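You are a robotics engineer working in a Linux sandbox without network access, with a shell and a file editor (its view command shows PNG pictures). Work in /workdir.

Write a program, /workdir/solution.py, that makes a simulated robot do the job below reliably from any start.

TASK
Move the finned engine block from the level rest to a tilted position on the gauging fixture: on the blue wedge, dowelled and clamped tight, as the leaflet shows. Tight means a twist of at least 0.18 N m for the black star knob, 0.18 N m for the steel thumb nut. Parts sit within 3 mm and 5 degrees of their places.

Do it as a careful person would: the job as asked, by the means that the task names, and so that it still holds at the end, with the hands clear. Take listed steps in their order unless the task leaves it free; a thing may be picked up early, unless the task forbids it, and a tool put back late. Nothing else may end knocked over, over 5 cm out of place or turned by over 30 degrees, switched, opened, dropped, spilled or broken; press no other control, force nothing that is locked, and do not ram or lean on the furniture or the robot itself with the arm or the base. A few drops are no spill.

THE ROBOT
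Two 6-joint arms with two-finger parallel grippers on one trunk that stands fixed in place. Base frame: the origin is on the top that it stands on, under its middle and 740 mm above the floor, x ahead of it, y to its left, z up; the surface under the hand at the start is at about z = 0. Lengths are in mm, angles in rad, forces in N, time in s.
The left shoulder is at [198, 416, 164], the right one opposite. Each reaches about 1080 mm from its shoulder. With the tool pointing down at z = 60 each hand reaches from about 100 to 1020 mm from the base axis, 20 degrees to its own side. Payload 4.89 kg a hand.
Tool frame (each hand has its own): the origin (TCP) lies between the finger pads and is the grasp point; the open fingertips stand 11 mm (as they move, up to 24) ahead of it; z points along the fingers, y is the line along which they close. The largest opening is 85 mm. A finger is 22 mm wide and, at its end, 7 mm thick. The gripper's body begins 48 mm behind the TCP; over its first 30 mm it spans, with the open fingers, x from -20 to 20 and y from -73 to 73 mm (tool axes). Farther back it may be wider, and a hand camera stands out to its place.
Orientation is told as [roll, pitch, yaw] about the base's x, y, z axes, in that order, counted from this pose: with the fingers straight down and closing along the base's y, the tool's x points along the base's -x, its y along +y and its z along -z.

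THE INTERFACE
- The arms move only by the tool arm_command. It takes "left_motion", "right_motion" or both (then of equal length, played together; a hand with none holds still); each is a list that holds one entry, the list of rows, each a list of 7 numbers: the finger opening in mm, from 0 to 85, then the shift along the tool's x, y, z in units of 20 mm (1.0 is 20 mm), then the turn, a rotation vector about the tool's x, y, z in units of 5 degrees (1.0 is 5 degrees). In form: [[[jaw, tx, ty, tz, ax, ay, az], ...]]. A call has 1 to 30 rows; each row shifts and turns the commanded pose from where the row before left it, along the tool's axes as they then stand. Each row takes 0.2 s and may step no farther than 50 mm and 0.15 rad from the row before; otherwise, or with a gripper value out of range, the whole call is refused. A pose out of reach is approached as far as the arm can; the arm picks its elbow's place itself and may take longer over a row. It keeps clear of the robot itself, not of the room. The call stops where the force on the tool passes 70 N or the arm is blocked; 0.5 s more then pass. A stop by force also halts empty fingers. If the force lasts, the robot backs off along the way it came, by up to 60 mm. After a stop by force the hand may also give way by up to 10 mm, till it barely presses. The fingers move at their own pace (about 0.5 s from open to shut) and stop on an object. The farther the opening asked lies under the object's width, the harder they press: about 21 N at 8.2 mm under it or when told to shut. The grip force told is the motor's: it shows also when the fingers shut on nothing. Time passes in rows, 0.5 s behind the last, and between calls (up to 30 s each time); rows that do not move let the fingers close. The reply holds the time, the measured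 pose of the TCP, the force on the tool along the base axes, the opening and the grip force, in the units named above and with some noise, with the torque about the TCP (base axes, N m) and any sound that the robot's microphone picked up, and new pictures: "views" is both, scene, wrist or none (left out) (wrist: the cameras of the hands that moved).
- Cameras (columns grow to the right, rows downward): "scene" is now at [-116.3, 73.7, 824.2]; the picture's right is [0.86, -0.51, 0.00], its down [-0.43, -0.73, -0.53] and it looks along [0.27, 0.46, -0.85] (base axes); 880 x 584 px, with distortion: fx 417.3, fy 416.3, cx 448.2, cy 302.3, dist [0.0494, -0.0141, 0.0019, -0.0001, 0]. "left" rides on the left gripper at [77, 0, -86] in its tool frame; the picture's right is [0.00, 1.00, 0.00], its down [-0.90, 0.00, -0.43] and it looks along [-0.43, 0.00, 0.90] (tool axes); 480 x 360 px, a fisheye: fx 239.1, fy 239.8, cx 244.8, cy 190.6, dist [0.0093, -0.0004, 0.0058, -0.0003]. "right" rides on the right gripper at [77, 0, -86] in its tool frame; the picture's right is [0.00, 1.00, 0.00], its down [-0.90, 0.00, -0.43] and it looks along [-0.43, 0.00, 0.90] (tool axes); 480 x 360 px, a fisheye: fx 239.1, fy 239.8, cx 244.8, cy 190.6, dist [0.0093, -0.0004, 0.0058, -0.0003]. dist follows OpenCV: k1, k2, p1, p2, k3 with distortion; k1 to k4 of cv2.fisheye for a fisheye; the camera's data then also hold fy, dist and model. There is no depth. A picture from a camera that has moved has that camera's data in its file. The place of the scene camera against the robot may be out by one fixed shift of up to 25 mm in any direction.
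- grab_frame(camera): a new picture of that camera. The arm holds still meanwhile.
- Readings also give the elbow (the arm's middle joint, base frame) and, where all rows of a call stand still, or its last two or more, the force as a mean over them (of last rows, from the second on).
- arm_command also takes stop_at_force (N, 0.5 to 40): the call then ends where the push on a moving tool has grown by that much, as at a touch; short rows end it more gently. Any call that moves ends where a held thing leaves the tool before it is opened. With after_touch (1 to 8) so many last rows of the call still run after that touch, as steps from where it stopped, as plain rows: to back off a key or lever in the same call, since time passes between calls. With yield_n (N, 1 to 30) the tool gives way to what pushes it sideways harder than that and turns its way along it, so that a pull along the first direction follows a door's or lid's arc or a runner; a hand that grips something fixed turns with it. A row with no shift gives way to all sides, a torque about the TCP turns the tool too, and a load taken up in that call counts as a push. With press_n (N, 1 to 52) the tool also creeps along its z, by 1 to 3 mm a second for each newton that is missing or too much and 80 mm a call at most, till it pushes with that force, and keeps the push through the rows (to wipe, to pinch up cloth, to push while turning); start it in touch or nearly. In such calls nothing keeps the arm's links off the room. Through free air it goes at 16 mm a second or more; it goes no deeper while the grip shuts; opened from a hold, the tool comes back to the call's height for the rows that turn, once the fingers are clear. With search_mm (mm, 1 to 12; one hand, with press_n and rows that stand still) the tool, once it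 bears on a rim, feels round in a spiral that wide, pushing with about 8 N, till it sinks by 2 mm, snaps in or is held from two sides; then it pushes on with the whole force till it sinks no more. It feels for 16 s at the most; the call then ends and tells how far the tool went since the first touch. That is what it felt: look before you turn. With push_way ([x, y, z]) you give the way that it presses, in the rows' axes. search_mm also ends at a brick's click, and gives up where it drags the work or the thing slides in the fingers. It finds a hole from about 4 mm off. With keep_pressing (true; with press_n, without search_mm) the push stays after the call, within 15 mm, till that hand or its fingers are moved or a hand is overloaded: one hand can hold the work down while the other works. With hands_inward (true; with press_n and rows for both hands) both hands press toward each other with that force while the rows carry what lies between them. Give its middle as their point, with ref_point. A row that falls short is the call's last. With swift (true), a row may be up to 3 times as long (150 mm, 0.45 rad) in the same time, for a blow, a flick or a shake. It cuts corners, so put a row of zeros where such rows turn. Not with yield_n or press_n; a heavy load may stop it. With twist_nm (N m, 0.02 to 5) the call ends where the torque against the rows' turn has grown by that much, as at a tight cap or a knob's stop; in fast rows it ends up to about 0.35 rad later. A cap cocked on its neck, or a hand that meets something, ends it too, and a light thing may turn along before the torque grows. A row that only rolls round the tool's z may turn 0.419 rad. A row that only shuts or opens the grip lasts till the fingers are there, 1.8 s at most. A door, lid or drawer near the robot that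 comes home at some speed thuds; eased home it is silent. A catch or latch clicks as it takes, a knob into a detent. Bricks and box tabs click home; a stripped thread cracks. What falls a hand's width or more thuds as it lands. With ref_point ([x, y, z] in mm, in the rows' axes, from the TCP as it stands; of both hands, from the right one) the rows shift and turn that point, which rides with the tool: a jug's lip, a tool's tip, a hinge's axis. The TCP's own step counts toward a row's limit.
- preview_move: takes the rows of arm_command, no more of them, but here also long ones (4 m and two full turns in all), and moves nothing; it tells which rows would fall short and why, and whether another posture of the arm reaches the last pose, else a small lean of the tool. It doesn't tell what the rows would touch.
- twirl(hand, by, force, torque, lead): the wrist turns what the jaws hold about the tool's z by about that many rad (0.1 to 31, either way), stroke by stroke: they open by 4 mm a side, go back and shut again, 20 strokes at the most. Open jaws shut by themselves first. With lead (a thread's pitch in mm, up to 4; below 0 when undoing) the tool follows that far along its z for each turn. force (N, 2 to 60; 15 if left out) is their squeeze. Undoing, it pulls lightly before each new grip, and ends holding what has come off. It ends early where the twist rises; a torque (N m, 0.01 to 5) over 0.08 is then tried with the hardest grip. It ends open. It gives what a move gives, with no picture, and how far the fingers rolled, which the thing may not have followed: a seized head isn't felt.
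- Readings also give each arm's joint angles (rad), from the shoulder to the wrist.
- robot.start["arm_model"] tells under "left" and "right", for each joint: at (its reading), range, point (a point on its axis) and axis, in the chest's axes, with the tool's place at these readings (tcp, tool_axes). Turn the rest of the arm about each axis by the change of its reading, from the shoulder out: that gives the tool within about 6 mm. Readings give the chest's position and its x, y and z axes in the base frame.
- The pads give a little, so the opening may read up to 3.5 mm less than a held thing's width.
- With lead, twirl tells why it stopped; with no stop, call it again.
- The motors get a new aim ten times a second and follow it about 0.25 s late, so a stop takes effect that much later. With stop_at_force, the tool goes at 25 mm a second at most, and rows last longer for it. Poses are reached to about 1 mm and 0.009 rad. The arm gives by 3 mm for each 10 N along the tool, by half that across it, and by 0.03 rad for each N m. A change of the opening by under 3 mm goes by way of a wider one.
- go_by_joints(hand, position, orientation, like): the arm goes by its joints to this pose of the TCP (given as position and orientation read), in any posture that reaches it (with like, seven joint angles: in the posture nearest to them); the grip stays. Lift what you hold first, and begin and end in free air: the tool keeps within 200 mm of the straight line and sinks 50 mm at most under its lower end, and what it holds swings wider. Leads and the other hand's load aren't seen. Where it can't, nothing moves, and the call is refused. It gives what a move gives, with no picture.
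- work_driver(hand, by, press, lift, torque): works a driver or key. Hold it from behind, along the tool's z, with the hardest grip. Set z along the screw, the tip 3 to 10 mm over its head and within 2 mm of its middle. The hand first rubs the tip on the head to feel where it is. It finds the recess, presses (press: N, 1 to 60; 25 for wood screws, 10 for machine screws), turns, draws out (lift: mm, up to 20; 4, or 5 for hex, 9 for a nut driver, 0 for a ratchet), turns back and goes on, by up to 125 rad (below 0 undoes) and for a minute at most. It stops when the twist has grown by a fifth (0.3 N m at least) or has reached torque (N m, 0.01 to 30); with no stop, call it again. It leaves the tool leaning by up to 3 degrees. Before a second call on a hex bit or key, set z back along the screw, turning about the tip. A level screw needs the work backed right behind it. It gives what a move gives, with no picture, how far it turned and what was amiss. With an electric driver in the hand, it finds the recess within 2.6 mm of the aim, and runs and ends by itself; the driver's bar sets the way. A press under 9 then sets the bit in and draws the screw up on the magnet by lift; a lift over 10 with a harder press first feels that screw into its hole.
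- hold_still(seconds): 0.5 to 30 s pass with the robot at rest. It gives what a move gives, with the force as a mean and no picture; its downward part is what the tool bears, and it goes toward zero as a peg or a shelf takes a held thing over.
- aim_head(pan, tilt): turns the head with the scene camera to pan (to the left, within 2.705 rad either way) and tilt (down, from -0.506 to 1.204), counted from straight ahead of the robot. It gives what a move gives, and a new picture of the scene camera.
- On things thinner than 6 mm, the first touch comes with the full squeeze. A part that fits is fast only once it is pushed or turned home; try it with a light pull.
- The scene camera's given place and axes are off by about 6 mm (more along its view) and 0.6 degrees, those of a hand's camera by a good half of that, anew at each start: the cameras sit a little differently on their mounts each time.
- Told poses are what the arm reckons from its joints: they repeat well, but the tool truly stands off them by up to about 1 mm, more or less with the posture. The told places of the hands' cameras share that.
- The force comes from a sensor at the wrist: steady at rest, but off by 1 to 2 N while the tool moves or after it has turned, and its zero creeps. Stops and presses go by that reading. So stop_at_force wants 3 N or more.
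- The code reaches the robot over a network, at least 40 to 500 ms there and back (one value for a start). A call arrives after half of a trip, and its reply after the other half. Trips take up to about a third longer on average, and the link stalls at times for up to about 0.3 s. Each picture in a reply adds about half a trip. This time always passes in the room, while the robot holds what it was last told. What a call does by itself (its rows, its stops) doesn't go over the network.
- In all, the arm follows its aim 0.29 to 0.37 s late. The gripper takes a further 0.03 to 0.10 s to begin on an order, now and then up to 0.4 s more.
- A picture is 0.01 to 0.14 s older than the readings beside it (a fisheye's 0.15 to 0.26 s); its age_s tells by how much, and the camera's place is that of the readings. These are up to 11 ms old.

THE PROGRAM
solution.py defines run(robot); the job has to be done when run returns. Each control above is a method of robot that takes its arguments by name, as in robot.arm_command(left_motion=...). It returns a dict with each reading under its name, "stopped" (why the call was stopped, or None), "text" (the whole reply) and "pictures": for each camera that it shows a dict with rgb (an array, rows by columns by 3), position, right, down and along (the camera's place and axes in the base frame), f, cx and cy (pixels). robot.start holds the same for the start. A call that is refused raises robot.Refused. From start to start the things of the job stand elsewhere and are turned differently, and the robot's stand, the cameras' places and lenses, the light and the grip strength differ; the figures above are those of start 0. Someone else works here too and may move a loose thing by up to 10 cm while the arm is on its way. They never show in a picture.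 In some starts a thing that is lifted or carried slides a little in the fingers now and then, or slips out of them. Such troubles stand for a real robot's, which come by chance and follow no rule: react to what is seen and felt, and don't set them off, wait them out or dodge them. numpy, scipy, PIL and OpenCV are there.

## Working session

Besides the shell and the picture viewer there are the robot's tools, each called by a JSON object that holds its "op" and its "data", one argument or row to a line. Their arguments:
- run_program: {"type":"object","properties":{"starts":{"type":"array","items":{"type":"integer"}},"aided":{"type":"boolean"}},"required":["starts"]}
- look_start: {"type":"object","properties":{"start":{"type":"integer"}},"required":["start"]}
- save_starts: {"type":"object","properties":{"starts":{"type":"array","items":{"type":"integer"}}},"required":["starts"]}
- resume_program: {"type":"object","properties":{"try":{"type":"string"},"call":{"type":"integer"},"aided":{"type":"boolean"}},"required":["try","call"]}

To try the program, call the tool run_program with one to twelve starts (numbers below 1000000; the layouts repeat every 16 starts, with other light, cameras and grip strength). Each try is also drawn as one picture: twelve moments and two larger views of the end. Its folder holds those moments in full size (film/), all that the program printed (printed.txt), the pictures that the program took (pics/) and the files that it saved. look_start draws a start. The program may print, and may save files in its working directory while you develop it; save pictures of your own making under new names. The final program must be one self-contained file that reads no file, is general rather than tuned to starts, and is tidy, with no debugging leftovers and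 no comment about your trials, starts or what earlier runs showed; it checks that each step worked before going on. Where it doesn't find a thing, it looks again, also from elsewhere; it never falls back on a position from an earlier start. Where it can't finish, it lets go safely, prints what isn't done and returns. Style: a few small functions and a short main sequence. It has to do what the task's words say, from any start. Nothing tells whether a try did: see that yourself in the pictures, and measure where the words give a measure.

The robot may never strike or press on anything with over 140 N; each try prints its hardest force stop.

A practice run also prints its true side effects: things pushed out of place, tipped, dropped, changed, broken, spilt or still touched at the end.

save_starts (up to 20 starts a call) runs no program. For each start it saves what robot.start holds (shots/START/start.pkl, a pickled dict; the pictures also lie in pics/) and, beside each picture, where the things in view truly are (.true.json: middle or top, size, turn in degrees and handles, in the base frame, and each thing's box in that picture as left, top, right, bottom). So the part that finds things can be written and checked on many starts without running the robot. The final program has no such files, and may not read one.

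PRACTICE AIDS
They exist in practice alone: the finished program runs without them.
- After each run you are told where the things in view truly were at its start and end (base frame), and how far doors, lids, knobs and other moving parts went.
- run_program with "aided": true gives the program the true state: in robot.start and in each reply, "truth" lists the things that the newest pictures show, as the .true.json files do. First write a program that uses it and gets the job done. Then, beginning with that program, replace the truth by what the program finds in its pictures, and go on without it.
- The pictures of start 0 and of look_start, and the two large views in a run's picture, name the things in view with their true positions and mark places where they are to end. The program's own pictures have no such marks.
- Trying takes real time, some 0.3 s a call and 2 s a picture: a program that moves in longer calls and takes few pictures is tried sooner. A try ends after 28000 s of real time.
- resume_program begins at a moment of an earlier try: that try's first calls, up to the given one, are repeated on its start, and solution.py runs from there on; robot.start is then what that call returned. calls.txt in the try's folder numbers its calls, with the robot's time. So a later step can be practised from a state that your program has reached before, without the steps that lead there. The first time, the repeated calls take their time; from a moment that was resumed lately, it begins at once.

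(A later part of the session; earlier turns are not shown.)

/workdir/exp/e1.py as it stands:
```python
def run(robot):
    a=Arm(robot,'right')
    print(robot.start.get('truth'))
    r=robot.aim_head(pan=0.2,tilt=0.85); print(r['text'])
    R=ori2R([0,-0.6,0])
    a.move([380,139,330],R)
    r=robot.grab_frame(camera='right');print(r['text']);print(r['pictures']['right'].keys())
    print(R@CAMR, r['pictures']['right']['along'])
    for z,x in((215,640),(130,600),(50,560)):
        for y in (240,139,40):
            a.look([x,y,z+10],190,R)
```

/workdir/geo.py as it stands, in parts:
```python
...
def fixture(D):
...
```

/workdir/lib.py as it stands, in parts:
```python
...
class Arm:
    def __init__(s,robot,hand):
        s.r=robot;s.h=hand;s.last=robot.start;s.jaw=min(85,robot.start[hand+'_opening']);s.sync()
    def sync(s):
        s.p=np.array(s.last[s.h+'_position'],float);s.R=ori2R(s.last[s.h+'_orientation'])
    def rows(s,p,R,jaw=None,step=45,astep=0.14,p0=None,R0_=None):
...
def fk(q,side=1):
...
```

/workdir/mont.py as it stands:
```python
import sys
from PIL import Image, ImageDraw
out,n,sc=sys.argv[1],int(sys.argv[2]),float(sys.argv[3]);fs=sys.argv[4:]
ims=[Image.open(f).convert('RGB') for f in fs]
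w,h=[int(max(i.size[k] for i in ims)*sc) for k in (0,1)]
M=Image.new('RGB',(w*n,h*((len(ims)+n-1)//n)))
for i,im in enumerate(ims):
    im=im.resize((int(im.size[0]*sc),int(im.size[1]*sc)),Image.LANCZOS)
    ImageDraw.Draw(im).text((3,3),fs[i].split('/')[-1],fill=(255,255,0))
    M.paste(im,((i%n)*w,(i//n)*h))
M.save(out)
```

```bash
mkdir -p /workdir/src; cd /workdir
cat > src/a_shapes.py <<'E'
"""Set the finned engine block up on the blue wedge of the gauging fixture.

Lengths are in mm and angles in degrees, but for joint angles (rad). Poses are 4 x 4 matrices.
"""
from dataclasses import dataclass, field

import cv2
import numpy as np
from numpy.linalg import inv, norm
from scipy.spatial.transform import Rotation

# ---------------------------------------------------------------- poses

EYE = np.eye(4)
DOWN = np.diag([-1.0, 1.0, -1.0, 1.0])
UP = np.array([0.0, 0.0, 1.0])


class Trouble(Exception):
    """A step did not work."""


def frame(x=0, y=0, z=0, rx=0, ry=0, rz=0):
    """The pose with this shift and this rotation vector."""
    pose = np.eye(4)
    pose[:3, :3] = Rotation.from_rotvec([rx, ry, rz], degrees=True).as_matrix()
    pose[:3, 3] = x, y, z
    return pose


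def numbers(pose):
    """The shift and rotation vector of a pose."""
    return np.r_[pose[:3, 3], Rotation.from_matrix(pose[:3, :3]).as_rotvec(degrees=True)]


def put(pose, points):
    return points @ pose[..., :3, :3].swapaxes(-1, -2) + pose[..., None, :3, 3]


def unit(vectors):
    return vectors / (norm(vectors, axis=-1, keepdims=True) + 1e-12)


def angle(a, b):
    return np.degrees(np.arccos(np.clip(unit(a) @ unit(b), -1, 1)))


def line(start, end, mm=20, degrees=6):
    """Evenly spaced poses from just after start up to end."""
    step = numbers(inv(start) @ end)
    count = int(max(norm(step[:3]) / mm, norm(step[3:]) / degrees)) + 1
    return np.array([start @ frame(*step * k / count) for k in range(1, count + 1)])


# ---------------------------------------------------------------- shapes

def ring(radius, z, x=0, y=0, corners=20):
    turn = np.linspace(0, 2 * np.pi, corners, endpoint=False)
    radius = radius * 2 / (1 + np.cos(np.pi / corners))
    return np.c_[x + radius * np.cos(turn), y + radius * np.sin(turn), np.full(corners, z)]


def oblong(x0, x1, half, z, y=0):
    return np.array([[x0, y - half, z], [x1, y - half, z], [x1, y + half, z], [x0, y + half, z]], float)


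class Shape:
    """Convex solids, and points on the edges that a camera sees of them."""

    def __init__(self):
        self.solids, self.corners = [], []
        self.edges = np.zeros((0, 13))

    def edge(self, a, b, normal, other, sharp):
        """Each row: a point, its tangent, the two faces' normals, and whether it shows off the outline."""
        count = max(1, round(norm(b - a) / 3))
        points = a + (b - a) * (np.arange(count)[:, None] + 0.5) / count
        rest = np.tile(np.r_[unit(b - a), normal, other, sharp], (count, 1))
        self.edges = np.vstack([self.edges, np.c_[points, rest]])

    def mark(self, outline, at=EYE, facing=1):
        """A hole's rim or a label's border on a face that looks along z."""
        outline, normal = put(at, outline), facing * at[:3, 2]
        for a, b in zip(outline, np.roll(outline, -1, 0)):
            self.edge(a, b, normal, normal, True)

    def solid(self, low, high, at=EYE, rims="ss", sides=True):
        """The solid between two anticlockwise outlines; each rim is sharp (s), rounded (r) or unseen (-)."""
        low, high = put(at, low), put(at, high)
        walls = unit(np.cross(np.roll(low, -1, 0) - low, high - low))
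        lids = [sign * unit(np.cross(o[1] - o[0], o[2] - o[1])) for sign, o in ((-1, low), (1, high))]
        normals = np.vstack([walls, *lids])
        self.solids.append(np.c_[normals, -(normals * np.vstack([low, low[0], high[0]])).sum(1)])
        self.corners.append(np.vstack([low, high]))
        for i, wall in enumerate(walls):
            for outline, lid, rim in zip((low, high), lids, rims):
                if rim != "-":
                    self.edge(outline[i], outline[(i + 1) % len(low)], wall, lid, rim == "s")
            if sides:
                self.edge(low[i], high[i], wall, walls[i - 1], wall @ walls[i - 1] < 0.7)

    def box(self, x0, x1, half, z0, z1, **how):
        self.solid(oblong(x0, x1, half, z0), oblong(x0, x1, half, z1), **how)

    def drum(self, radius, z0, z1, x=0, y=0, **how):
        self.solid(ring(radius, z0, x, y), ring(radius, z1, x, y), **how)

    def pin(self, radius, z0, z1, tip_radius, z2, x=0, at=EYE):
        self.drum(radius, z0, z1, x, at=at, rims="sr")
        self.solid(ring(radius, z1, x), ring(tip_radius, z2, x), at, rims="-s")

    def distance(self, points, within=40):
        """How far points are from the solids (negative inside), told only up to `within`."""
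        result = np.full(len(points), float(within))
        for planes, corners in zip(self.solids, self.corners):
            near = ((points > corners.min(0) - within) & (points < corners.max(0) + within)).all(1)
            result[near] = np.minimum(result[near], (points[near] @ planes[:, :3].T + planes[:, 3]).max(1))
        return result


PLATE_TOP, STUD_X, STUD_TOP = 16, 160, 37
FACE = frame(70, 0, 44, ry=20)
DOWEL_X, LONG_STUD, BLOCK_TOP = 39, 99.5, 78


def fixture_shape():
    """The origin is on the table under the TILT pin; x runs toward the stud."""
    shape = Shape()
    shape.box(-180, 220, 60, 0, PLATE_TOP - 1.5, rims="-r")
    shape.box(-178.5, 218.5, 58.5, 0, PLATE_TOP, rims="--", sides=False)
    shape.box(-155, -55, 28, PLATE_TOP, 24)
    shape.pin(6, PLATE_TOP, 29.5, 3, 36)
    shape.pin(4, PLATE_TOP, STUD_TOP - 1, 3, STUD_TOP, STUD_X)
    for x in (-66, -144):
        shape.pin(6, 24, 31.5, 3, 38, x)
    for x in (-166, 206):
        for y in (-46, 46):
            shape.mark(ring(8, PLATE_TOP + 1, x, y))
            shape.drum(6, PLATE_TOP, PLATE_TOP + 6, x, y, rims="--", sides=False)
    shape.mark(oblong(44.3, 95, 6.3, PLATE_TOP, -45.8))
    shape.mark(oblong(-127.7, -80.7, 6.3, PLATE_TOP, -45.8))
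    return shape


def wedge_shape(face=FACE):
    """The origin is at the foot of the large hole; x runs toward the small one."""
    shape = Shape()
    shape.box(-12.5, 176, 28, 0, 8)
    shape.box(-54, 54, 28, -14, 0, at=face, rims="rs")
    shape.solid(oblong(16, 107, 28, 8), put(face, oblong(-53, 53, 28, -14)), rims="--", sides=False)
    shape.pin(4, 0, LONG_STUD - 1, 3, LONG_STUD, at=face)
    shape.mark(ring(6.4, 8))
    shape.mark(ring(4.5, 8, STUD_X))
    for x in (-DOWEL_X, DOWEL_X):
        shape.mark(ring(6.3, 0, x), face)
    return shape


def block_shape():
    shape = Shape()
    quarter = np.radians(np.linspace(0, 90, 5))
    corner = np.c_[17.2 + 10.6 * np.cos(quarter), 17.2 + 10.6 * np.sin(quarter), 0 * quarter]
    fin = np.vstack([put(frame(rz=turn), corner) for turn in range(0, 360, 90)])
    shape.box(-50, 50, 28, 0, 10)
    shape.box(-27.5, 27.5, 24.5, 10, 36)
    shape.solid(fin + 39 * UP, fin + BLOCK_TOP * UP, rims="-s")
    shape.mark(ring(19.4, BLOCK_TOP))
    shape.mark(ring(19.4, 0), facing=-1)
    for side in (-1, 1):
        shape.mark(ring(6.4, 10, side * DOWEL_X))
        shape.mark(ring(6.4, 0, side * DOWEL_X), facing=-1)
        shape.mark(ring(7.6, 27), frame(z=23.5, rx=90 * side))
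        for y in (-20.6, 20.6):
            shape.mark(ring(2.4, BLOCK_TOP, side * 20.6, y, 10))
    return shape


def collar_shape(boss, radius, height, hole):
    """A bored round on a boss, as the thumb nut and the clamp disc are."""
    shape = Shape()
    shape.drum(boss, 0, 5, rims="s-")
    shape.drum(radius, 5, height)
    shape.mark(ring(hole, height))
    shape.mark(ring(hole, 0), facing=-1)
    return shape


def knob_shape():
    shape = Shape()
    shape.drum(10, 0, 14, rims="s-")
    shape.drum(18, 14, 26.5)
    return shape


def dowel_shape():
    shape = Shape()
    shape.drum(6, 4, 32, rims="rr")
    shape.solid(ring(6, 32), ring(4, 36), rims="-s")
    shape.solid(ring(4, 0), ring(6, 4), rims="s-")
    return shape


E
cat > src/b_arm.py <<'E'
# ---------------------------------------------------------------- the arm's geometry

SHOULDER = np.array([60.0, 420.0, 164.0])
UPPER_ARM, FOREARM, WRIST_SIDE, WRIST_AHEAD, WRIST_TO_TCP = 425.0, 392.2, 133.8, 100.0, 242.1
JOINT_LOW = np.array([-2.6, -0.85, 0.3, 0.0, 0.35, -2.95])
JOINT_HIGH = np.array([2.0, 1.5, 2.74, 4.0, 2.8, 2.95])
HAND_HULL = np.array([[0, y, -7, 28] for y in (-42, 0, 42)] + [[0, y, -50, 24] for y in (-66, -22, 22, 66)]
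                     + [[74, 0, -107, 36], [37, 0, -107, 36], [0, 0, -91, 65], [0, 0, -142, 65]], float)


def dot(a, b):
    return (a * b).sum(-1, keepdims=True)


def arm_plane(swing):
    """The level unit vectors along the arm and toward the side that its links are set off to."""
    ahead = np.concatenate([np.cos(swing), -np.sin(swing), 0 * swing], -1)
    return ahead, np.cross(ahead, UP)


def joints_for(tcp):
    """The left arm's six joint angles for an array of poses; nan where out of reach."""
    x, z = tcp[..., :3, 0], tcp[..., :3, 2]
    wrist = tcp[..., :3, 3] - WRIST_TO_TCP * z - SHOULDER
    with np.errstate(invalid="ignore"):
        offset = np.arcsin(WRIST_SIDE / norm(wrist[..., :2], axis=-1, keepdims=True))
        swing = -np.arctan2(wrist[..., 1:2], wrist[..., :1]) - offset
        ahead, side = arm_plane(swing)
        pitch = np.arctan2(-dot(z, ahead), -z[..., 2:])
        link = np.cos(pitch) * ahead - np.sin(pitch) * UP
        out, high = dot(wrist - WRIST_AHEAD * link, ahead), dot(wrist - WRIST_AHEAD * link, UP)
        elbow = np.arccos((out ** 2 + high ** 2 - UPPER_ARM ** 2 - FOREARM ** 2) / (2 * UPPER_ARM * FOREARM))
        lift = np.arctan2(out, high) - np.arctan2(FOREARM * np.sin(elbow), UPPER_ARM + FOREARM * np.cos(elbow))
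        roll = np.arctan2(dot(np.cross(link, x), z), -dot(link, x))
        return np.concatenate([swing, lift, elbow, lift + elbow - pitch, np.arccos(dot(z, side)), roll], -1)


def skeleton(joints):
    """The TCP poses for an array of joint angles, with the sideways axis, the elbow and the first wrist joint."""
    swing, lift, bend, tip, tilt, roll = np.split(joints, 6, -1)
    ahead, side = arm_plane(swing)
    elbow = SHOULDER + UPPER_ARM * (np.sin(lift) * ahead + np.cos(lift) * UP)
    wrist = elbow + FOREARM * (np.sin(lift + bend) * ahead + np.cos(lift + bend) * UP)
    link = np.cos(lift + bend - tip) * ahead - np.sin(lift + bend - tip) * UP
    z = np.sin(tilt) * np.cross(link, side) + np.cos(tilt) * side
    x = np.sin(roll) * np.cross(z, link) - np.cos(roll) * link
    tcp = np.tile(EYE, (len(joints), 1, 1))
    place = wrist + WRIST_SIDE * side + WRIST_AHEAD * link + WRIST_TO_TCP * z
    tcp[:, :3] = np.stack([x, np.cross(z, x), z, place], -1)
    return tcp, side, elbow, wrist


def fingertip(opening):
    """How far the fingertips stand ahead of the TCP."""
    return np.sqrt(57.15 ** 2 - (opening / 2 - 4.9) ** 2) - 32.5


def hand_balls(opening):
    """Balls (x, y, z, radius) that fill the gripper and its camera."""
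    tip, half = fingertip(opening), opening / 2
    finger = [[x, half + 3.5, tip - back, 3.6] for x in (-7.8, 0, 7.8) for back in (3.3, 10, 17, 24, 31)]
    for x in (-7, 7):
        finger += [[x, half + 9, tip - 30, 7], [x, half + 12, tip - 43, 11], [x, half + 20, tip - 55, 12],
                   [x, half / 2 + 36, tip / 2 - 50, 13], [x, half / 3 + 46, -68, 13], [0, 4 * abs(x), -70, 22]]
    body = [[0, 0, -68, 20], [0, 0, -105, 40], [0, 0, -140, 42], [0, 0, -190, 45], [0, 0, -242, 58],
            [78, 0, -97, 26], [48, 0, -115, 24]]
    return np.vstack([finger, np.array(finger) * [1, -1, 1, 1], body])


def carried(tcp, balls):
    """Balls given in the tool's frame, at each of an array of poses."""
    return np.dstack([put(tcp, balls[:, :3]), np.tile(balls[:, 3], (len(tcp), 1))])


def strung(start, end, radius, count):
    """Balls along a link, at each of an array of poses."""
    centres = np.linspace(start, end, count, axis=1)
    return np.dstack([centres, np.full(centres.shape[:2], radius)])


def own_gap(balls, side, elbow):
    """The least distance of moving balls from the arm's foot, shoulder and upper arm, and from the head's pole."""
    zero = 0 * side
    links = [(zero + SHOULDER * [1, 1, 0], zero + SHOULDER + 17 * UP, 75), (zero + SHOULDER, SHOULDER + 142 * side, 76),
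             (SHOULDER + 138 * side, elbow + 138 * side, 51), (zero + [-60, 0, 0], zero + [-60, 0, 900], 80),
             (zero + [60, -420, 0], zero + [60, -420, 170], 100), (zero + [200, -420, 164], zero + [200, -420, 600], 80)]
    gaps = []
    for start, end, radius in links:
        along, away = (end - start)[:, None], balls[..., :3] - start[:, None]
        nearest = along * np.clip(dot(away, along) / dot(along, along), 0, 1)
        gaps.append((norm(away - nearest, axis=-1) - balls[..., 3] - radius).min(1))
    return np.min(gaps, 0)


def room_gap(balls, things):
    """The least distance of the balls from the things, at each pose."""
    centres, radii = balls[..., :3].reshape(-1, 3), balls[..., 3].ravel()
    gaps = np.full(len(radii), 25.0)
    for shape, pose in things:
        gaps = np.minimum(gaps, shape.distance(put(inv(pose), centres), 90) - radii)
    return gaps.reshape(balls.shape[:2]).min(1)


def leeway(tcp, opening, things, load=None):
    """The room to spare at each of an array of poses; negative where a pose can't be taken."""
    joints = joints_for(tcp)
    good = ((joints > JOINT_LOW) & (joints < JOINT_HIGH)).all(1)
    result = np.full(len(tcp), -99.0)
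    if good.any():
        tcp, side, elbow, wrist = skeleton(joints[good])
        hand, hull = carried(tcp, hand_balls(opening)), carried(tcp, HAND_HULL)
        if load is not None:
            hand, hull = (np.hstack([balls, carried(tcp, load)]) for balls in (hand, hull))
        arm = np.hstack([strung(SHOULDER + 60 * side, SHOULDER + 158 * side, 60, 3),
                         strung(SHOULDER + 138 * side, elbow + 138 * side, 52, 8),
                         strung(elbow, wrist, 48, 7), strung(wrist, wrist + WRIST_SIDE * side, 58, 3)])
        lowest = (hand[..., 2] - hand[..., 3]).min(1)
        result[good] = np.min([own_gap(np.hstack([hull, strung(wrist, wrist + 80 * side, 66, 2)]), side, elbow) - 10,
                               room_gap(hand, things), room_gap(arm, things) - 4, 4 * lowest], 0)
    return result


def joint_path(stations):
    """Poses, a row apart, along straight lines in joint space through the stations."""
    path = []
    for start, end in zip(stations, stations[1:]):
        coarse = skeleton(np.linspace(start, end, 9))[0]
        steps = np.array([numbers(inv(a) @ b) for a, b in zip(coarse, coarse[1:])])
        count = int(8 * max(norm(steps[:, :3], axis=1).max() / 35, norm(steps[:, 3:], axis=1).max() / 7.5)) + 1
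        path.append(skeleton(np.linspace(start, end, count + 1)[1:])[0])
    return np.concatenate(path)


def route(start, goal, opening, things, load=None):
    """A free way between two poses, as low and direct as may be; None if there is none."""
    ends = np.array([start, goal])
    needed = min(15, leeway(ends, opening, things, load).min() - 2)
    detours = [[]]
    for height in (80, 130, 180, 240, 320):
        raised = [frame(z=max(0, height - end[2, 3])) @ end for end in ends]
        outward = [frame(*90 * unit((end[:3, 3] - SHOULDER) * [1, 1, 0])) @ end for end in raised]
        detours += [raised, outward, [raised[0], *outward, raised[1]]]
    for detour in detours:
        stations = joints_for(np.array([start, *detour, goal]))
        if np.isfinite(stations).all():
            path = joint_path(stations)
            halves = joints_for(np.concatenate([[start], path]))
            checked = np.concatenate([path, skeleton((halves[1:] + halves[:-1]) / 2)[0]])
            if leeway(checked, opening, things, load).min() > needed:
                return path
    return None


# ---------------------------------------------------------------- moving

class Hand:
    """One of the robot's hands, with its latest readings."""

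    def __init__(self, robot, side):
        self.robot, self.side, self.jaw = robot, side, 85.0
        self.read(robot.start)

    def read(self, reply):
        self.reply, self.stopped = reply, reply.get("stopped")
        self.tcp = frame(*reply[self.side + "_position"])
        self.tcp[:3, :3] = Rotation.from_euler("xyz", reply[self.side + "_orientation"]).as_matrix() @ DOWN[:3, :3]
        self.opening = reply[self.side + "_opening"]

    def play(self, poses, **options):
        """Go through the poses, one row each; tells whether nothing stopped the hand."""
        steps = [numbers(inv(a) @ b) for a, b in zip([self.tcp, *poses], poses)]
        rows = [[float(self.jaw), *(step[:3] / 20).tolist(), *(step[3:] / 5).tolist()] for step in steps]
        for first in range(0, len(rows), 30):
            self.read(self.robot.arm_command(**{self.side + "_motion": [rows[first:first + 30]]}, **options))
            if self.stopped:
                return False
        return True

    def slide(self, goal, mm=20, **options):
        return self.play(line(self.tcp, goal, mm), **options)

    def set_jaw(self, opening):
        self.jaw = float(np.clip(opening, 0, 85))
        self.play([self.tcp] * 3)

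    def snap(self):
        return self.robot.grab_frame(camera=self.side)["pictures"][self.side]


E
cat > build.sh <<'E'
#!/bin/bash
# usage: build.sh file...  (concatenates into solution.py)
cd /workdir; cat "$@" > solution.py; python3 -m py_compile solution.py
E
chmod +x build.sh; cat src/a_shapes.py src/b_arm.py > /tmp/core.py; cat > /tmp/t.py <<'E'
import sys;sys.path[:0]=['/tmp','/workdir']
from core import *
import lib,time
g=np.random.default_rng(0)
for i in range(3):
    q=np.array([-.5,.2,1.8,1.9,1.5,.3])+g.normal(0,.3,6)
    p,R=lib.fk(q);T=skeleton(q[None])[0];print(abs(T[0,:3,3]-p).max(),abs(T[0,:3,:3]-R).max(),abs(joints_for(T)-q).max())
t=time.time();F=fixture_shape();W=wedge_shape();B=block_shape();print(time.time()-t,len(F.edges),len(W.edges),len(B.edges))
print(W.distance(np.array([[70,0,20.],[70,0,60],[70,30,20]])))
for X in(285,235):
  fx=frame(X,560,rz=-90);wp=fx@frame(z=16);th=[(F,fx),(W,wp)]
  # wedge by stud / walls
  for name,G in [('stud%d/%d'%(y,l),FACE@frame(z=62)@frame(rz=y)@frame(ry=l)@DOWN@frame(z=-fingertip(8))) for y in(0,90,180,270) for l in(-20,0,20)]+[('wall%d/%d'%(y,l),frame(x,0,14)@frame(rz=y)@frame(ry=l)@DOWN@frame(z=-fingertip(56))) for x,y,l in[(70,0,-15),(70,0,-25),(70,180,15),(70,180,25),(80,0,50),(80,0,60)]]:
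    print(X,name,leeway(np.array([wp@G,frame(z=30)@wp@G,frame(X-25,284,rz=-90)@G]),30 if 'stud' in name else 76,th).round())
E
python3 /tmp/t.py
```

```text
2.842170943040401e-14 3.3306690738754696e-16 3.3306690738754696e-16
2.842170943040401e-14 1.1102230246251565e-16 4.440892098500626e-16
0.0 2.220446049250313e-16 2.498001805406602e-16
0.030580997467041016 1428 1400 952
[-8.5526229   1.42972476  2.        ]
285 stud0/-20 [ 4.  6. 21.]
285 stud0/0 [ 3.  4. 21.]
285 stud0/20 [ 4.  3. 21.]
285 stud90/-20 [-99. -99.  21.]
285 stud90/0 [ 3.  1. 21.]
285 stud90/20 [ 4. -1. 21.]
285 stud180/-20 [ 4.  3. 21.]
285 stud180/0 [ 3.  4. 21.]
285 stud180/20 [ 4.  6. 21.]
285 stud270/-20 [ 4. -1. 21.]
285 stud270/0 [ 3.  1. 21.]
285 stud270/20 [-99. -99.  21.]
285 wall0/-15 [-16.   3. -99.]
285 wall0/-25 [ -2.  10. -99.]
285 wall180/15 [-16.   3. -99.]
285 wall180/25 [-13.  10. -99.]
285 wall0/50 [-99. -99.  21.]
285 wall0/60 [-99. -99.  21.]
235 stud0/-20 [-99. -99.  21.]
235 stud0/0 [-99. -99.  21.]
235 stud0/20 [-1.  3. 21.]
235 stud90/-20 [-99. -99.  21.]
235 stud90/0 [-99. -99.  21.]
235 stud90/20 [ 4. -1. 21.]
235 stud180/-20 [-1.  3. 21.]
235 stud180/0 [-99. -99.  21.]
235 stud180/20 [-99. -99.  21.]
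235 stud270/-20 [ 4. -1. 21.]
235 stud270/0 [-99. -99.  21.]
235 stud270/20 [-99. -99.  21.]
235 wall0/-15 [-99. -11. -99.]
235 wall0/-25 [-99. -99. -99.]
235 wall180/15 [-99. -36. -99.]
235 wall180/25 [-28. -20. -99.]
235 wall0/50 [-99. -99.  21.]
235 wall0/60 [-99. -99.  21.]
```

```bash
cd /workdir; python3 - <<'E'
import re
s=open('src/a_shapes.py').read()
old=s[s.index("        for planes, corners in zip(self.solids, self.corners):\n            near"):s.index("        return result\n\n\nPLATE_TOP")]
new='''        for planes, corners in zip(self.solids, self.corners):
            outside = norm(points - np.clip(points, corners.min(0), corners.max(0)), axis=1)
            near = outside < result
            gap = (points[near] @ planes[:, :3].T + planes[:, 3]).max(1)
            result[near] = np.minimum(result[near], np.maximum(gap, outside[near]))
'''
s=s.replace(old,new).replace("How far points are from the solids (negative inside), told only up to `within`.","How far points are from the solids at least, told only up to `within`.")
open('src/a_shapes.py','w').write(s)
s=open('src/b_arm.py').read()
s=s.replace("room_gap(arm, things) - 4, 4 * lowest], 0)","room_gap(arm, things) - 4, np.where(lowest > 1.5, 25, -1)], 0)")
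open('src/b_arm.py','w').write(s)
E
cat > exp/common.py <<'E'
import time
np.set_printoptions(suppress=True,precision=2,linewidth=170)
LOG=open('log.txt','w')
def log(*a): print(*a,file=LOG,flush=True)
TABLE=Shape();TABLE.box(-900,1500,1500,-50,0,rims='--',sides=False)
FIX,WED,BLK,NUT,DISC,KNOB,DOW=fixture_shape(),wedge_shape(),block_shape(),collar_shape(9,15,18,4.5),collar_shape(18.5,25,15,4.8),knob_shape(),dowel_shape()
def st(h,tag='',A=EYE):
    r=h.reply;s=h.side
    log(tag,'t%.0f'%r['t'],numbers(inv(A)@h.tcp)[:3],'F',A[:3,:3].T@r[s+'_ft_force'],'M',(A[:3,:3].T@r[s+'_moment']).round(3).tolist(),'jaw',r[s+'_opening'],r[s+'_grip_force'],h.stopped or '',r.get('sound',''))
def go(h,goal,things,load=None,jaw=None):
    p=route(h.tcp,goal,h.opening,things+[(TABLE,EYE)],load)
    if p is None: raise Trouble('no route %s'%numbers(goal))
    h.play(p);e=numbers(inv(goal)@h.tcp)
    if norm(e[:3])>.3: h.slide(goal)
    log('go',len(p),e,numbers(inv(goal)@h.tcp),h.stopped or '')
def park(robot):
    b=Hand(robot,'right');b.slide(frame(330,-100,380)@DOWN,40);b.slide(frame(330,-420,380,rz=-30)@DOWN,40);b.slide(frame(200,-760,380,rz=-90)@DOWN,40);log(b.reply['right_joint angles'],b.stopped)
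def grip(seat,w,lean,d): return seat@frame(ry=lean)@DOWN@frame(z=d-fingertip(w))
def best(base,G,turns,w,things,up,hs=(0,15,40)):
    P=np.array([base@frame(rz=t)@G for t in turns])
    L=np.array([np.minimum(leeway(frame(*up*k)@P,w,things),leeway(frame(*up*k)@P,w+16,things)) for k in hs])
    sc=np.where(L.min(0)>1,np.minimum(L,20).sum(0)-abs(joints_for(P)[:,5]),-99);i=sc.argmax();log('best',turns[i],L[:,i],joints_for(P)[i]);return P[i]
def pick(h,T,w,things,lift=40):
    h.jaw=min(85,w+16);go(h,frame(z=45)@T,things);h.snap();h.slide(T,stop_at_force=10);h.slide(T);st(h,'down');h.set_jaw(0);st(h,'shut');h.snap()
    h.slide(frame(z=lift)@T,8);h.read(h.robot.hold_still(seconds=.5));st(h,'lifted');h.snap()
E
cat > exp/m1.py <<'E'
def run(robot):
    h=Hand(robot,'left');park(robot)
    fx=frame(285,560,rz=-90);w0=frame(260,284,rz=-90);w1=fx@frame(z=16)
    things=[(FIX,fx),(WED,frame(365,284,rz=-90)),(BLK,frame(384,658,rz=87))]
    G=grip(FACE@frame(z=75),8,-20,16)
    pick(h,w0@G,8,things+[(WED,w0)])
    go(h,frame(z=40)@w1@G,things);st(h,'hover');h.snap()
    h.slide(frame(z=24)@w1@G);h.snap();h.slide(frame(z=-3)@w1@G,2,stop_at_force=6);st(h,'placed',w1@frame(*G[:3,3]));log(h.reply['text']);h.snap()
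    h.set_jaw(26);st(h,'open');h.slide(frame(*w1[:3,:3]@FACE[:3,2]*60)@h.tcp);h.snap()
    things+=[(WED,w1)]
    n0=frame(193,894);n1=w1@frame(160,0,8)
    G=grip(frame(z=11),30,20,5)
    T=best(n0,G,range(0,360,15),30,things,UP)
    pick(h,T,30,things+[(NUT,n0)])
    for t in range(0,360,15): log(t,leeway(np.array([n1@frame(rz=t)@G,n1@frame(z=25,rz=t)@G]),44,things))
    T=best(n1,G,range(0,360,15),30,things,UP)
    go(h,frame(z=30)@T,things);st(h,'hover');h.snap()
    h.slide(frame(z=16)@T);h.snap();h.slide(frame(z=0)@T,2,stop_at_force=4);st(h,'touch',frame(*T[:3,3]));log(h.reply['text']);h.snap()
E
./build.sh src/a_shapes.py src/b_arm.py exp/common.py exp/m1.py
```

```text
(no output)
```

{"op": "run_program", "data": {
  "starts": [2]
}}

```text
start 2: the program ran to its end; ended at 60 s after 42 calls; force stops 0; side effects: tilt wedge is still touched; tilt nut is still touched; picture: runs/010_start2/film.png
truly, at the start (base frame, mm): blue tilt wedge middle [260.0, 187.0, 50.0], turned -90.0 degrees; steel dowel middle [163.0, 714.0, 18.0], turned -36.0 degrees; steel dowel middle [195.0, 674.0, 18.0], turned 22.0 degrees; finned engine block middle [384.0, 658.0, 39.0], turned 87.0 degrees; brass clamp disc middle [205.0, 791.0, 8.0], turned 100.0 degrees; steel thumb nut middle [193.0, 894.0, 9.0], turned -135.0 degrees; black star knob middle [504.0, 749.0, 13.0], turned 162.0 degrees; hinge pin middle [385.0, -63.0, 47.0], turned -90.0 degrees; dowel holder middle [330.0, 840.0, 8.0], turned -90.0 degrees; nylon washer middle [320.0, -37.0, 21.0], turned -90.0 degrees; hinge pin middle [385.0, -167.0, 47.0], turned -90.0 degrees; nylon washer middle [320.0, -89.0, 21.0], turned -90.0 degrees; red locking cap middle [320.0, -141.0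, 18.0], turned 0.0 degrees; peg board middle [320.0, -115.0, 13.0], turned -90.0 degrees; flanged bush middle [255.0, -37.0, 18.0], turned -90.0 degrees; red tilt wedge middle [365.0, 194.0, 58.0], turned -90.0 degrees
truly, at the end (base frame, mm): blue tilt wedge middle [271.0, 492.0, 91.0], turned 73.0 degrees; finned engine block middle [384.0, 658.0, 39.0], turned 87.0 degrees; steel thumb nut middle [287.0, 397.0, 45.0], turned 135.0 degrees; black star knob middle [504.0, 749.0, 13.0], turned 162.0 degrees; red tilt wedge middle [365.0, 194.0, 58.0], turned -90.0 degrees; leaflet middle [546.0, 481.0, 133.0], turned -96.0 degrees; long hinge leaf middle [250.0, -755.0, 18.0], turned 180.0 degrees; short hinge leaf middle [250.0, -625.0, 18.0], turned -180.0 degrees; long hinge bracket middle [355.0, -735.0, 20.0], turned -90.0 degrees; short hinge bracket middle [345.0, -635.0, 20.0], turned -90.0 degrees; nylon washer middle [320.0, -37.0, 21.0], turned -90.0 degrees; flanged bush middle [255.0, -37.0, 18.0], turned -90.0 degrees
```

```bash
cd /workdir; cat runs/010_start2/log.txt | grep -v "^[0-9]* \[" ; python3 mont.py pics/m.png 4 1 $(ls runs/010_start2/pics/*left.png | tail -n +2)
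```

```text
[-1.557, -0.349, 0.0, 1.765, 1.414, 1.567, 0.012] None
go 31 [ 0.05  1.2  -0.68  0.    0.   -0.1 ] [-0.95  0.5  -0.88  0.    0.   -0.1 ] 
down t20 [260.4 188.4 123.1] F [-0.3 -0.4  0. ] M [0.06, -0.04, 0.01] jaw 24.0 0.1  
shut t21 [260.5 188.4 122.9] F [ 0.4 -0.5 -0.1] M [0.09, -0.04, 0.04] jaw 7.7 19.9  
lifted t24 [259.7 189.  163.3] F [ 0.1 -0.5 -6.3] M [0.04, 0.04, -0.01] jaw 7.7 20.1  
go 10 [-1.25 -1.4  -2.88 -0.29  0.11  0.01] [ 0.95 -0.1  -1.28  0.11  0.29  0.01] 
hover t28 [284.9 465.3 180.4] F [-0.3  0.3  1.9] M [0.04, -0.08, 0.01] jaw 7.7 20.0  
placed t31 [ 0.65  0.   20.98] F [ 1.6  0.7 -3.2] M [0.03, 0.06, 0.0] jaw 7.7 19.8 stopped in row 4 (left hand): the force on the tool changed by as much as was asked; the commanded pose now lies on the row's line, as far along as the tool got 
t: 30.7
left_position: [285.0, 463.7, 160.1]
left_orientation: [-0.007, -0.002, -1.571]
left_ft_force: [0.7, -1.6, -3.2]
left_moment: [0.06, -0.03, 0.0]
left_opening: 7.7
left_grip_force: 19.8
left_joint angles: [-0.812, -0.78, 0.0, 2.513, 1.728, 1.574, -2.382]
left_elbow: [-141.1, 198.0, 465.9]
right_position: [199.5, -759.8, 382.0]
right_orientation: [0.002, 0.0, -1.567]
right_ft_force: [-2.1, -0.6, -1.8]
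right_moment: [-0.04, -0.21, -0.01]
right_opening: 85.2
right_grip_force: 0.0
right_joint angles: [-1.555, -0.349, 0.0, 1.765, 1.415, 1.569, 0.012]
right_elbow: [65.0, -274.1, 563.0]
left joints allow a turn about the tool's z of: [0.524, -5.411]
chest position: [0.0, -0.1, 164.1]
chest axes: [[1.0, 0.0, 0.0], [0.0, 1.0, 0.0], [0.0, 0.0, 1.0]]
head pan, tilt: [1.04, 0.956]
stopped in row 4 (left hand): the force on the tool changed by as much as was asked; the commanded pose now lies on the row's line, as far along as the tool got
open t32 [285.5 464.6 159.6] F [ 0.5  1.6 -0.4] M [-0.07, 0.03, 0.01] jaw 25.7 0.0  
best 30 [21. 21. 21.] [-1.43  0.41  1.95  2.13  1.84 -0.87]
go 18 [ 0.83 -0.01  2.98  0.41  0.23 -0.02] [-0.89  0.15  0.34  0.16  0.23  0.03] 
down t43 [197.9 897.8  28.7] F [0.3 0.  0. ] M [0.02, 0.04, 0.0] jaw 46.4 0.1  
shut t44 [197.8 897.7  28.7] F [ 0.1 -0.2  0. ] M [0.03, 0.02, -0.01] jaw 29.2 19.8  
lifted t48 [199.5 896.6  68.8] F [-0.2  0.  -0.9] M [0.01, -0.02, 0.0] jaw 28.7 19.5  
best 30 [ 3.13 13.48 21.  ] [-0.14 -0.29  2.65  2.22  1.89 -1.16]
go 31 [-0.13  0.3  -0.98 -0.26 -0.12 -0.06] [ 0.1   0.01 -0.79 -0.26 -0.12 -0.06] 
hover t56 [288.3 394.3  83.4] F [ 2.1 -3.3 -0.1] M [0.31, 0.23, 0.07] jaw 28.7 20.1  
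touch t60 [-0.01  0.45  7.28] F [-0.2 -0.7  0.4] M [0.01, 0.0, 0.0] jaw 28.7 20.2 stopped in row 6 (left hand): the force on the tool changed by as much as was asked; the commanded pose now lies on the row's line, as far along as the tool got 
t: 59.5
left_position: [288.2, 394.9, 59.9]
left_orientation: [0.0, 0.356, -1.045]
left_ft_force: [-0.2, -0.7, 0.4]
left_moment: [0.01, 0.0, 0.0]
left_opening: 28.7
left_grip_force: 20.2
left_joint angles: [-0.136, -0.312, 0.0, 2.635, 2.182, 1.899, -1.159]
left_elbow: [-69.1, 394.9, 568.2]
right_position: [199.4, -759.9, 382.0]
right_orientation: [0.002, 0.0, -1.567]
right_ft_force: [-1.7, -0.2, -1.5]
right_moment: [-0.11, -0.14, -0.02]
right_opening: 85.2
right_grip_force: 0.0
right_joint angles: [-1.555, -0.349, 0.0, 1.765, 1.415, 1.569, 0.012]
right_elbow: [65.0, -274.1, 563.0]
left joints allow a turn about the tool's z of: [1.745, -4.189]
chest position: [0.0, -0.1, 164.1]
chest axes: [[1.0, 0.0, 0.0], [0.0, 1.0, 0.0], [0.0, 0.0, 1.0]]
head pan, tilt: [1.04, 0.956]
stopped in row 6 (left hand): the force on the tool changed by as much as was asked; the commanded pose now lies on the row's line, as far along as the tool got
```

View /workdir/pics/m.png

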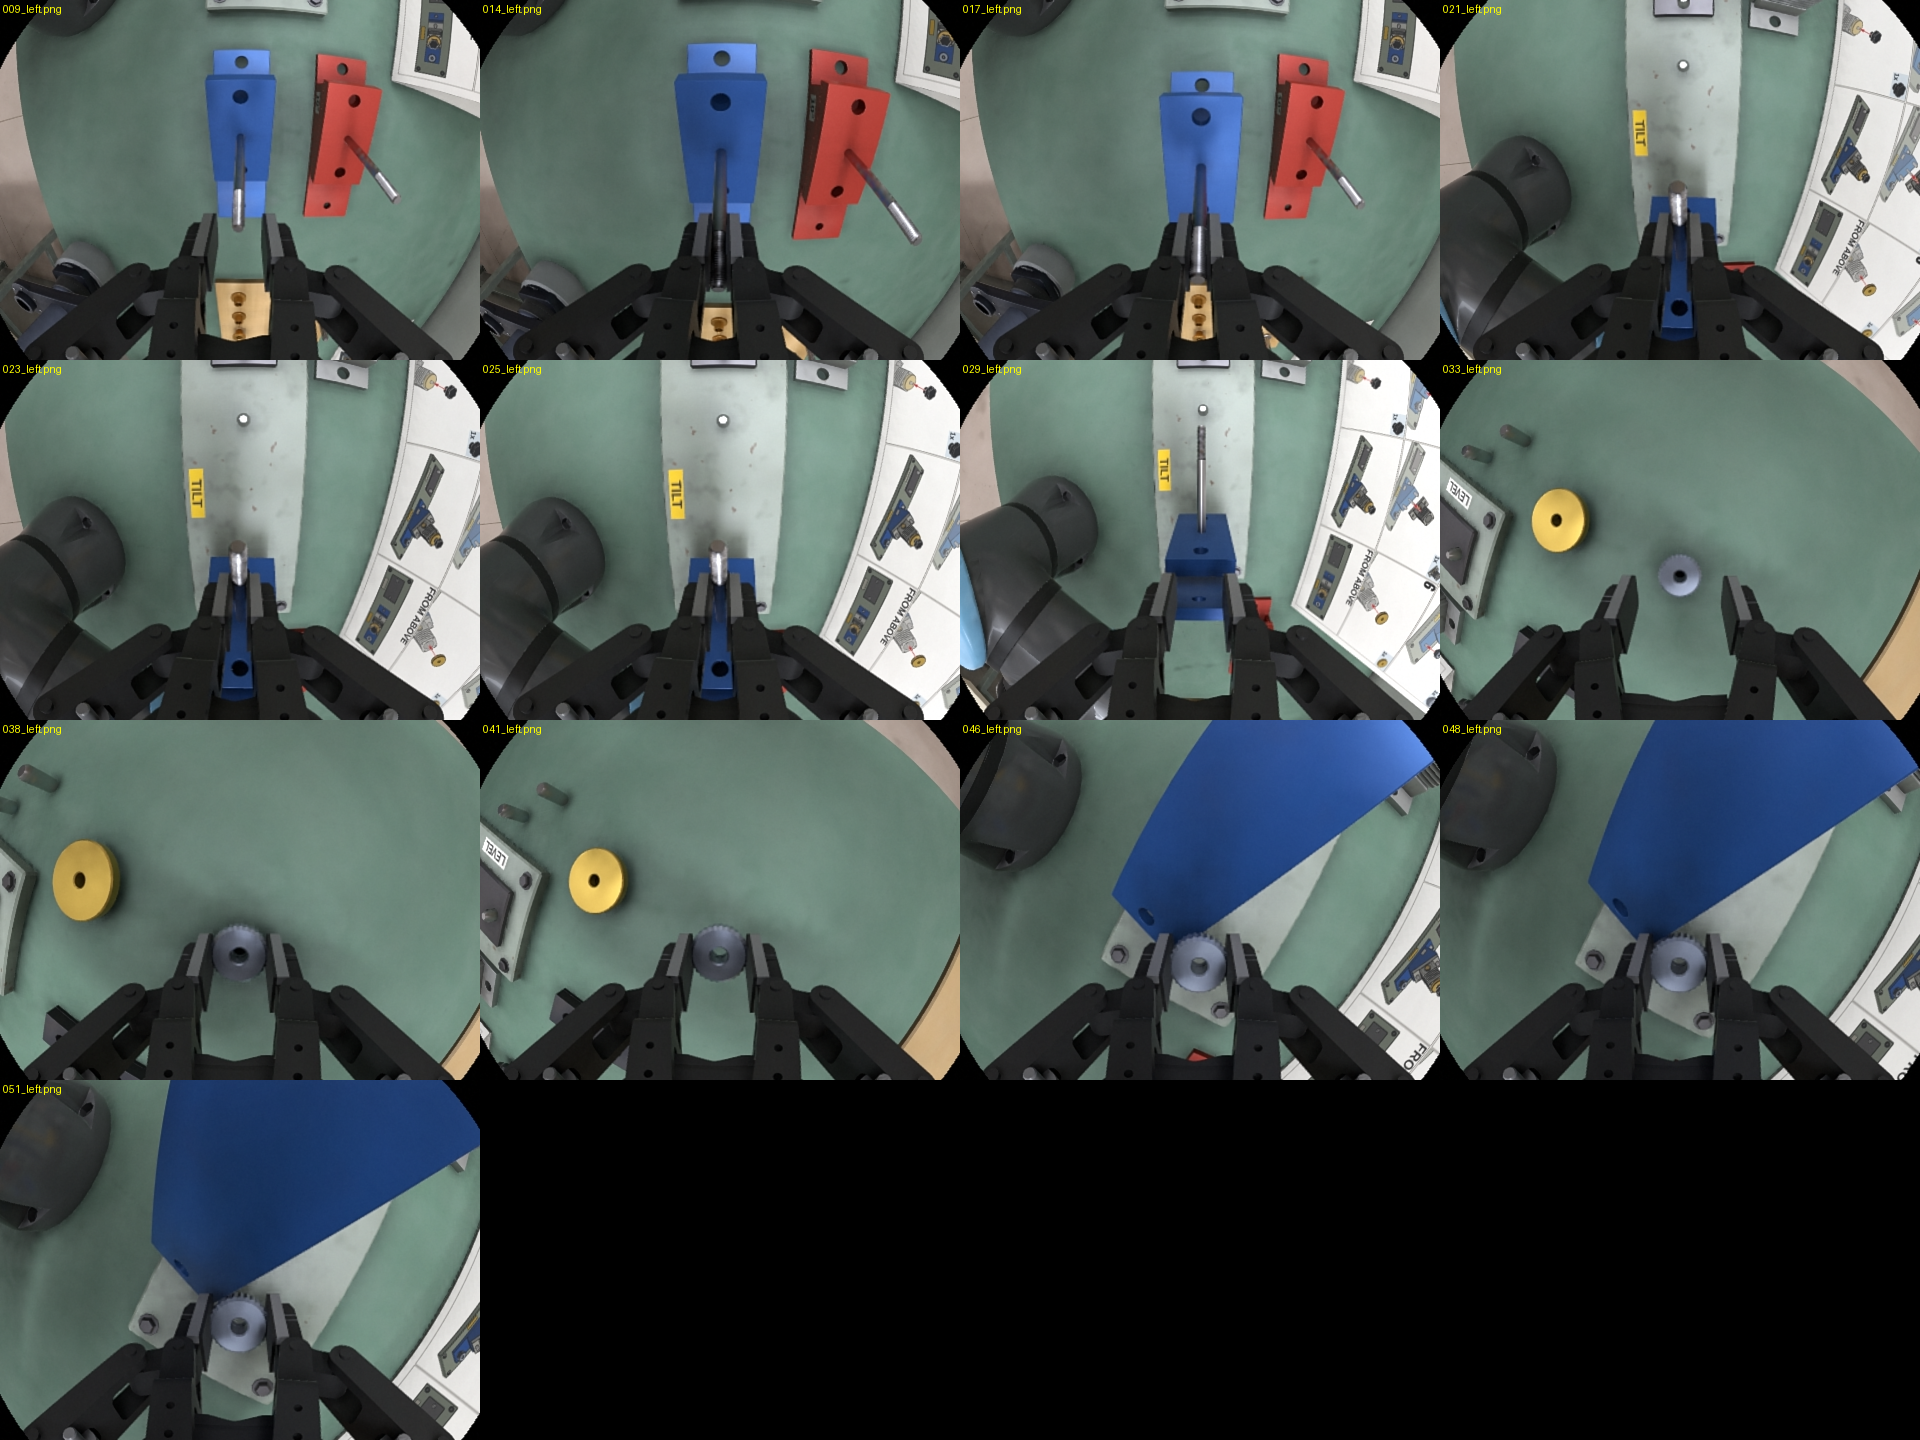

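```bash
cd /workdir; cat src/a_shapes.py src/b_arm.py > /tmp/core.py; python3 /tmp/t.py | tail -37 | awk '{printf "%s | ", $0} NR%3==0{print ""}'; sed -i "s/    log(tag,'t%.0f'%r\['t'\],/    log(tag,'t%.0f r%.0f'%(r['t'],time.time()-T0),/; s/^import time/import time;T0=time.time()/" exp/common.py
cat >> exp/common.py <<'E'
def balls(shape,G):
    P=put(inv(G),np.vstack(shape.corners)[::2]);return np.c_[P,np.ones(len(P))]
def settle(h,goal,n=3):
    for i in range(n):
        h.slide(goal);log('  settle',numbers(inv(goal)@h.tcp))
E
cat > exp/m1.py <<'E'
def run(robot):
    h=Hand(robot,'left');park(robot)
    fx=frame(285,560,rz=-90);w0=frame(260,284,rz=-90);w1=fx@frame(z=16)
    things=[(FIX,fx),(WED,frame(365,284,rz=-90)),(BLK,frame(384,658,rz=87))]
    G=grip(FACE@frame(z=72,rz=90),8,20,18)
    pick(h,w0@G,8,things+[(WED,w0)],60)
    go(h,frame(z=50)@w1@G,things,balls(WED,G));st(h,'hover');h.snap()
    T=frame(z=26)@w1@G
    h.slide(T,5);log(numbers(inv(T)@h.tcp));h.read(robot.hold_still(seconds=.5));log(numbers(inv(T)@h.tcp));settle(h,T,4)
    h.snap();st(h,'over',w1@frame(*G[:3,3]))
    h.slide(frame(z=-3)@w1@G,2,stop_at_force=4);st(h,'placed',w1@frame(*G[:3,3]));h.snap()
E
./build.sh src/a_shapes.py src/b_arm.py exp/common.py exp/m1.py
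```

```text
[0.         1.42972476 2.        ] | 285 stud0/-20 [11. 11. 21.] | 285 stud0/0 [11. 11. 21.] | 
285 stud0/20 [11. 11. 21.] | 285 stud90/-20 [-99. -99.  21.] | 285 stud90/0 [11.  1. 21.] | 
285 stud90/20 [11.  1. 21.] | 285 stud180/-20 [11. 11. 21.] | 285 stud180/0 [11. 11. 21.] | 
285 stud180/20 [11. 11. 21.] | 285 stud270/-20 [11.  1. 21.] | 285 stud270/0 [11.  1. 21.] | 
285 stud270/20 [-99. -99.  21.] | 285 wall0/-15 [ 10.  10. -99.] | 285 wall0/-25 [ 10.  10. -99.] | 
285 wall180/15 [-13.  10. -99.] | 285 wall180/25 [-11.  10. -99.] | 285 wall0/50 [-99. -99.  21.] | 
285 wall0/60 [-99. -99.  21.] | 235 stud0/-20 [-99. -99.  21.] | 235 stud0/0 [-99. -99.  21.] | 
235 stud0/20 [-1.  3. 21.] | 235 stud90/-20 [-99. -99.  21.] | 235 stud90/0 [-99. -99.  21.] | 
235 stud90/20 [11.  1. 21.] | 235 stud180/-20 [-1.  3. 21.] | 235 stud180/0 [-99. -99.  21.] | 
235 stud180/20 [-99. -99.  21.] | 235 stud270/-20 [11.  1. 21.] | 235 stud270/0 [-99. -99.  21.] | 
235 stud270/20 [-99. -99.  21.] | 235 wall0/-15 [-99. -11. -99.] | 235 wall0/-25 [-99. -99. -99.] | 
235 wall180/15 [-99. -36. -99.] | 235 wall180/25 [-28. -20. -99.] | 235 wall0/50 [-99. -99.  21.] | 
235 wall0/60 [-99. -99.  21.] | 
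```

{"op": "run_program", "data": {
  "starts": [2]
}}

```text
start 2: the program ran to its end; ended at 37 s after 26 calls; force stops 0; side effects: tilt wedge is still touched; picture: runs/011_start2/film.png
truly, at the start (base frame, mm): blue tilt wedge middle [260.0, 187.0, 50.0], turned -90.0 degrees; steel dowel middle [163.0, 714.0, 18.0], turned -36.0 degrees; steel dowel middle [195.0, 674.0, 18.0], turned 22.0 degrees; finned engine block middle [384.0, 658.0, 39.0], turned 87.0 degrees; brass clamp disc middle [205.0, 791.0, 8.0], turned 100.0 degrees; steel thumb nut middle [193.0, 894.0, 9.0], turned -135.0 degrees; black star knob middle [504.0, 749.0, 13.0], turned 162.0 degrees; hinge pin middle [385.0, -63.0, 47.0], turned -90.0 degrees; dowel holder middle [330.0, 840.0, 8.0], turned -90.0 degrees; nylon washer middle [320.0, -37.0, 21.0], turned -90.0 degrees; hinge pin middle [385.0, -167.0, 47.0], turned -90.0 degrees; nylon washer middle [320.0, -89.0, 21.0], turned -90.0 degrees; red locking cap middle [320.0, -141.0, 18.0], turned 0.0 degrees; peg board middle [320.0, -115.0, 13.0], turned -90.0 degrees; flanged bush middle [255.0, -37.0, 18.0], turned -90.0 degrees; red tilt wedge middle [365.0, 194.0, 58.0], turned -90.0 degrees
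truly, at the end (base frame, mm): blue tilt wedge middle [278.0, 463.0, 86.0], turned -91.0 degrees; steel dowel middle [163.0, 714.0, 18.0], turned -36.0 degrees; steel dowel middle [195.0, 674.0, 18.0], turned 22.0 degrees; finned engine block middle [384.0, 658.0, 39.0], turned 87.0 degrees; brass clamp disc middle [205.0, 791.0, 8.0], turned 100.0 degrees; steel thumb nut middle [193.0, 894.0, 9.0], turned -135.0 degrees; leaflet middle [546.0, 481.0, 133.0], turned -96.0 degrees; red tilt wedge middle [365.0, 194.0, 58.0], turned -90.0 degrees; long hinge leaf middle [250.0, -755.0, 18.0], turned 180.0 degrees; short hinge leaf middle [250.0, -625.0, 18.0], turned -180.0 degrees; long hinge bracket middle [355.0, -735.0, 20.0], turned -90.0 degrees; dowel holder middle [330.0, 840.0, 8.0], turned -90.0 degrees; short hinge bracket middle [345.0, -635.0, 20.0], turned -90.0 degrees
```

```bash
cd /workdir; cat runs/011_start2/log.txt ; python3 mont.py pics/m.png 3 1 $(ls runs/011_start2/pics/*left.png | tail -n +2)
```

```text
[-1.557, -0.349, 0.0, 1.765, 1.414, 1.567, 0.012] None
go 31 [-0.37  0.38 -2.    0.08 -0.41  0.07] [ 0.31 -0.76 -1.52  0.18  0.04 -0.29] 
down t18 r21 [261.6 187.7 117.5] F [ 0.3 -0.1 -0.1] M [0.0, 0.07, 0.0] jaw 24.5 0.1  
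shut t20 r23 [261.6 187.9 118.4] F [-0.7  0.8  2.9] M [0.08, -0.02, -0.02] jaw 8.0 20.3  
lifted t24 r30 [261.7 187.8 176.9] F [ 0.2  0.  -6.3] M [-0.11, 0.02, 0.0] jaw 8.0 20.2  
go 13 [ 0.3  -0.32 -0.33 -0.06 -0.37 -0.03] [ 0.12  0.54 -0.4   0.1   0.08 -0.39] 
hover t28 r37 [287.3 463.6 184.1] F [-0.4  0.3 -5.8] M [-0.18, -0.09, -0.01] jaw 8.0 20.2  
[ 0.08 -0.54  0.87 -0.06  0.27  0.21]
[ 0.08 -0.54  0.87 -0.06  0.27  0.21]
  settle [-0.5   0.06 -0.47 -0.18 -0.1   0.07]
  settle [-0.54  0.01 -0.05  0.05 -0.1   0.07]
  settle [ 0.33 -0.51 -0.39  0.05 -0.1   0.07]
  settle [-0.25  0.36  0.3   0.05 -0.1   0.07]
over t35 r51 [-0.46  0.13 25.78] F [ 0.3 -0.2 -6.1] M [0.06, -0.1, -0.03] jaw 8.0 19.7  
placed t37 r53 [-0.76 -0.97 20.78] F [-0.7  0.1 -5.4] M [0.04, -0.17, 0.03] jaw 8.0 20.2 stopped in row 6 (left hand): the force on the tool changed by as much as was asked; the commanded pose now lies on the row's line, as far along as the tool got 
```

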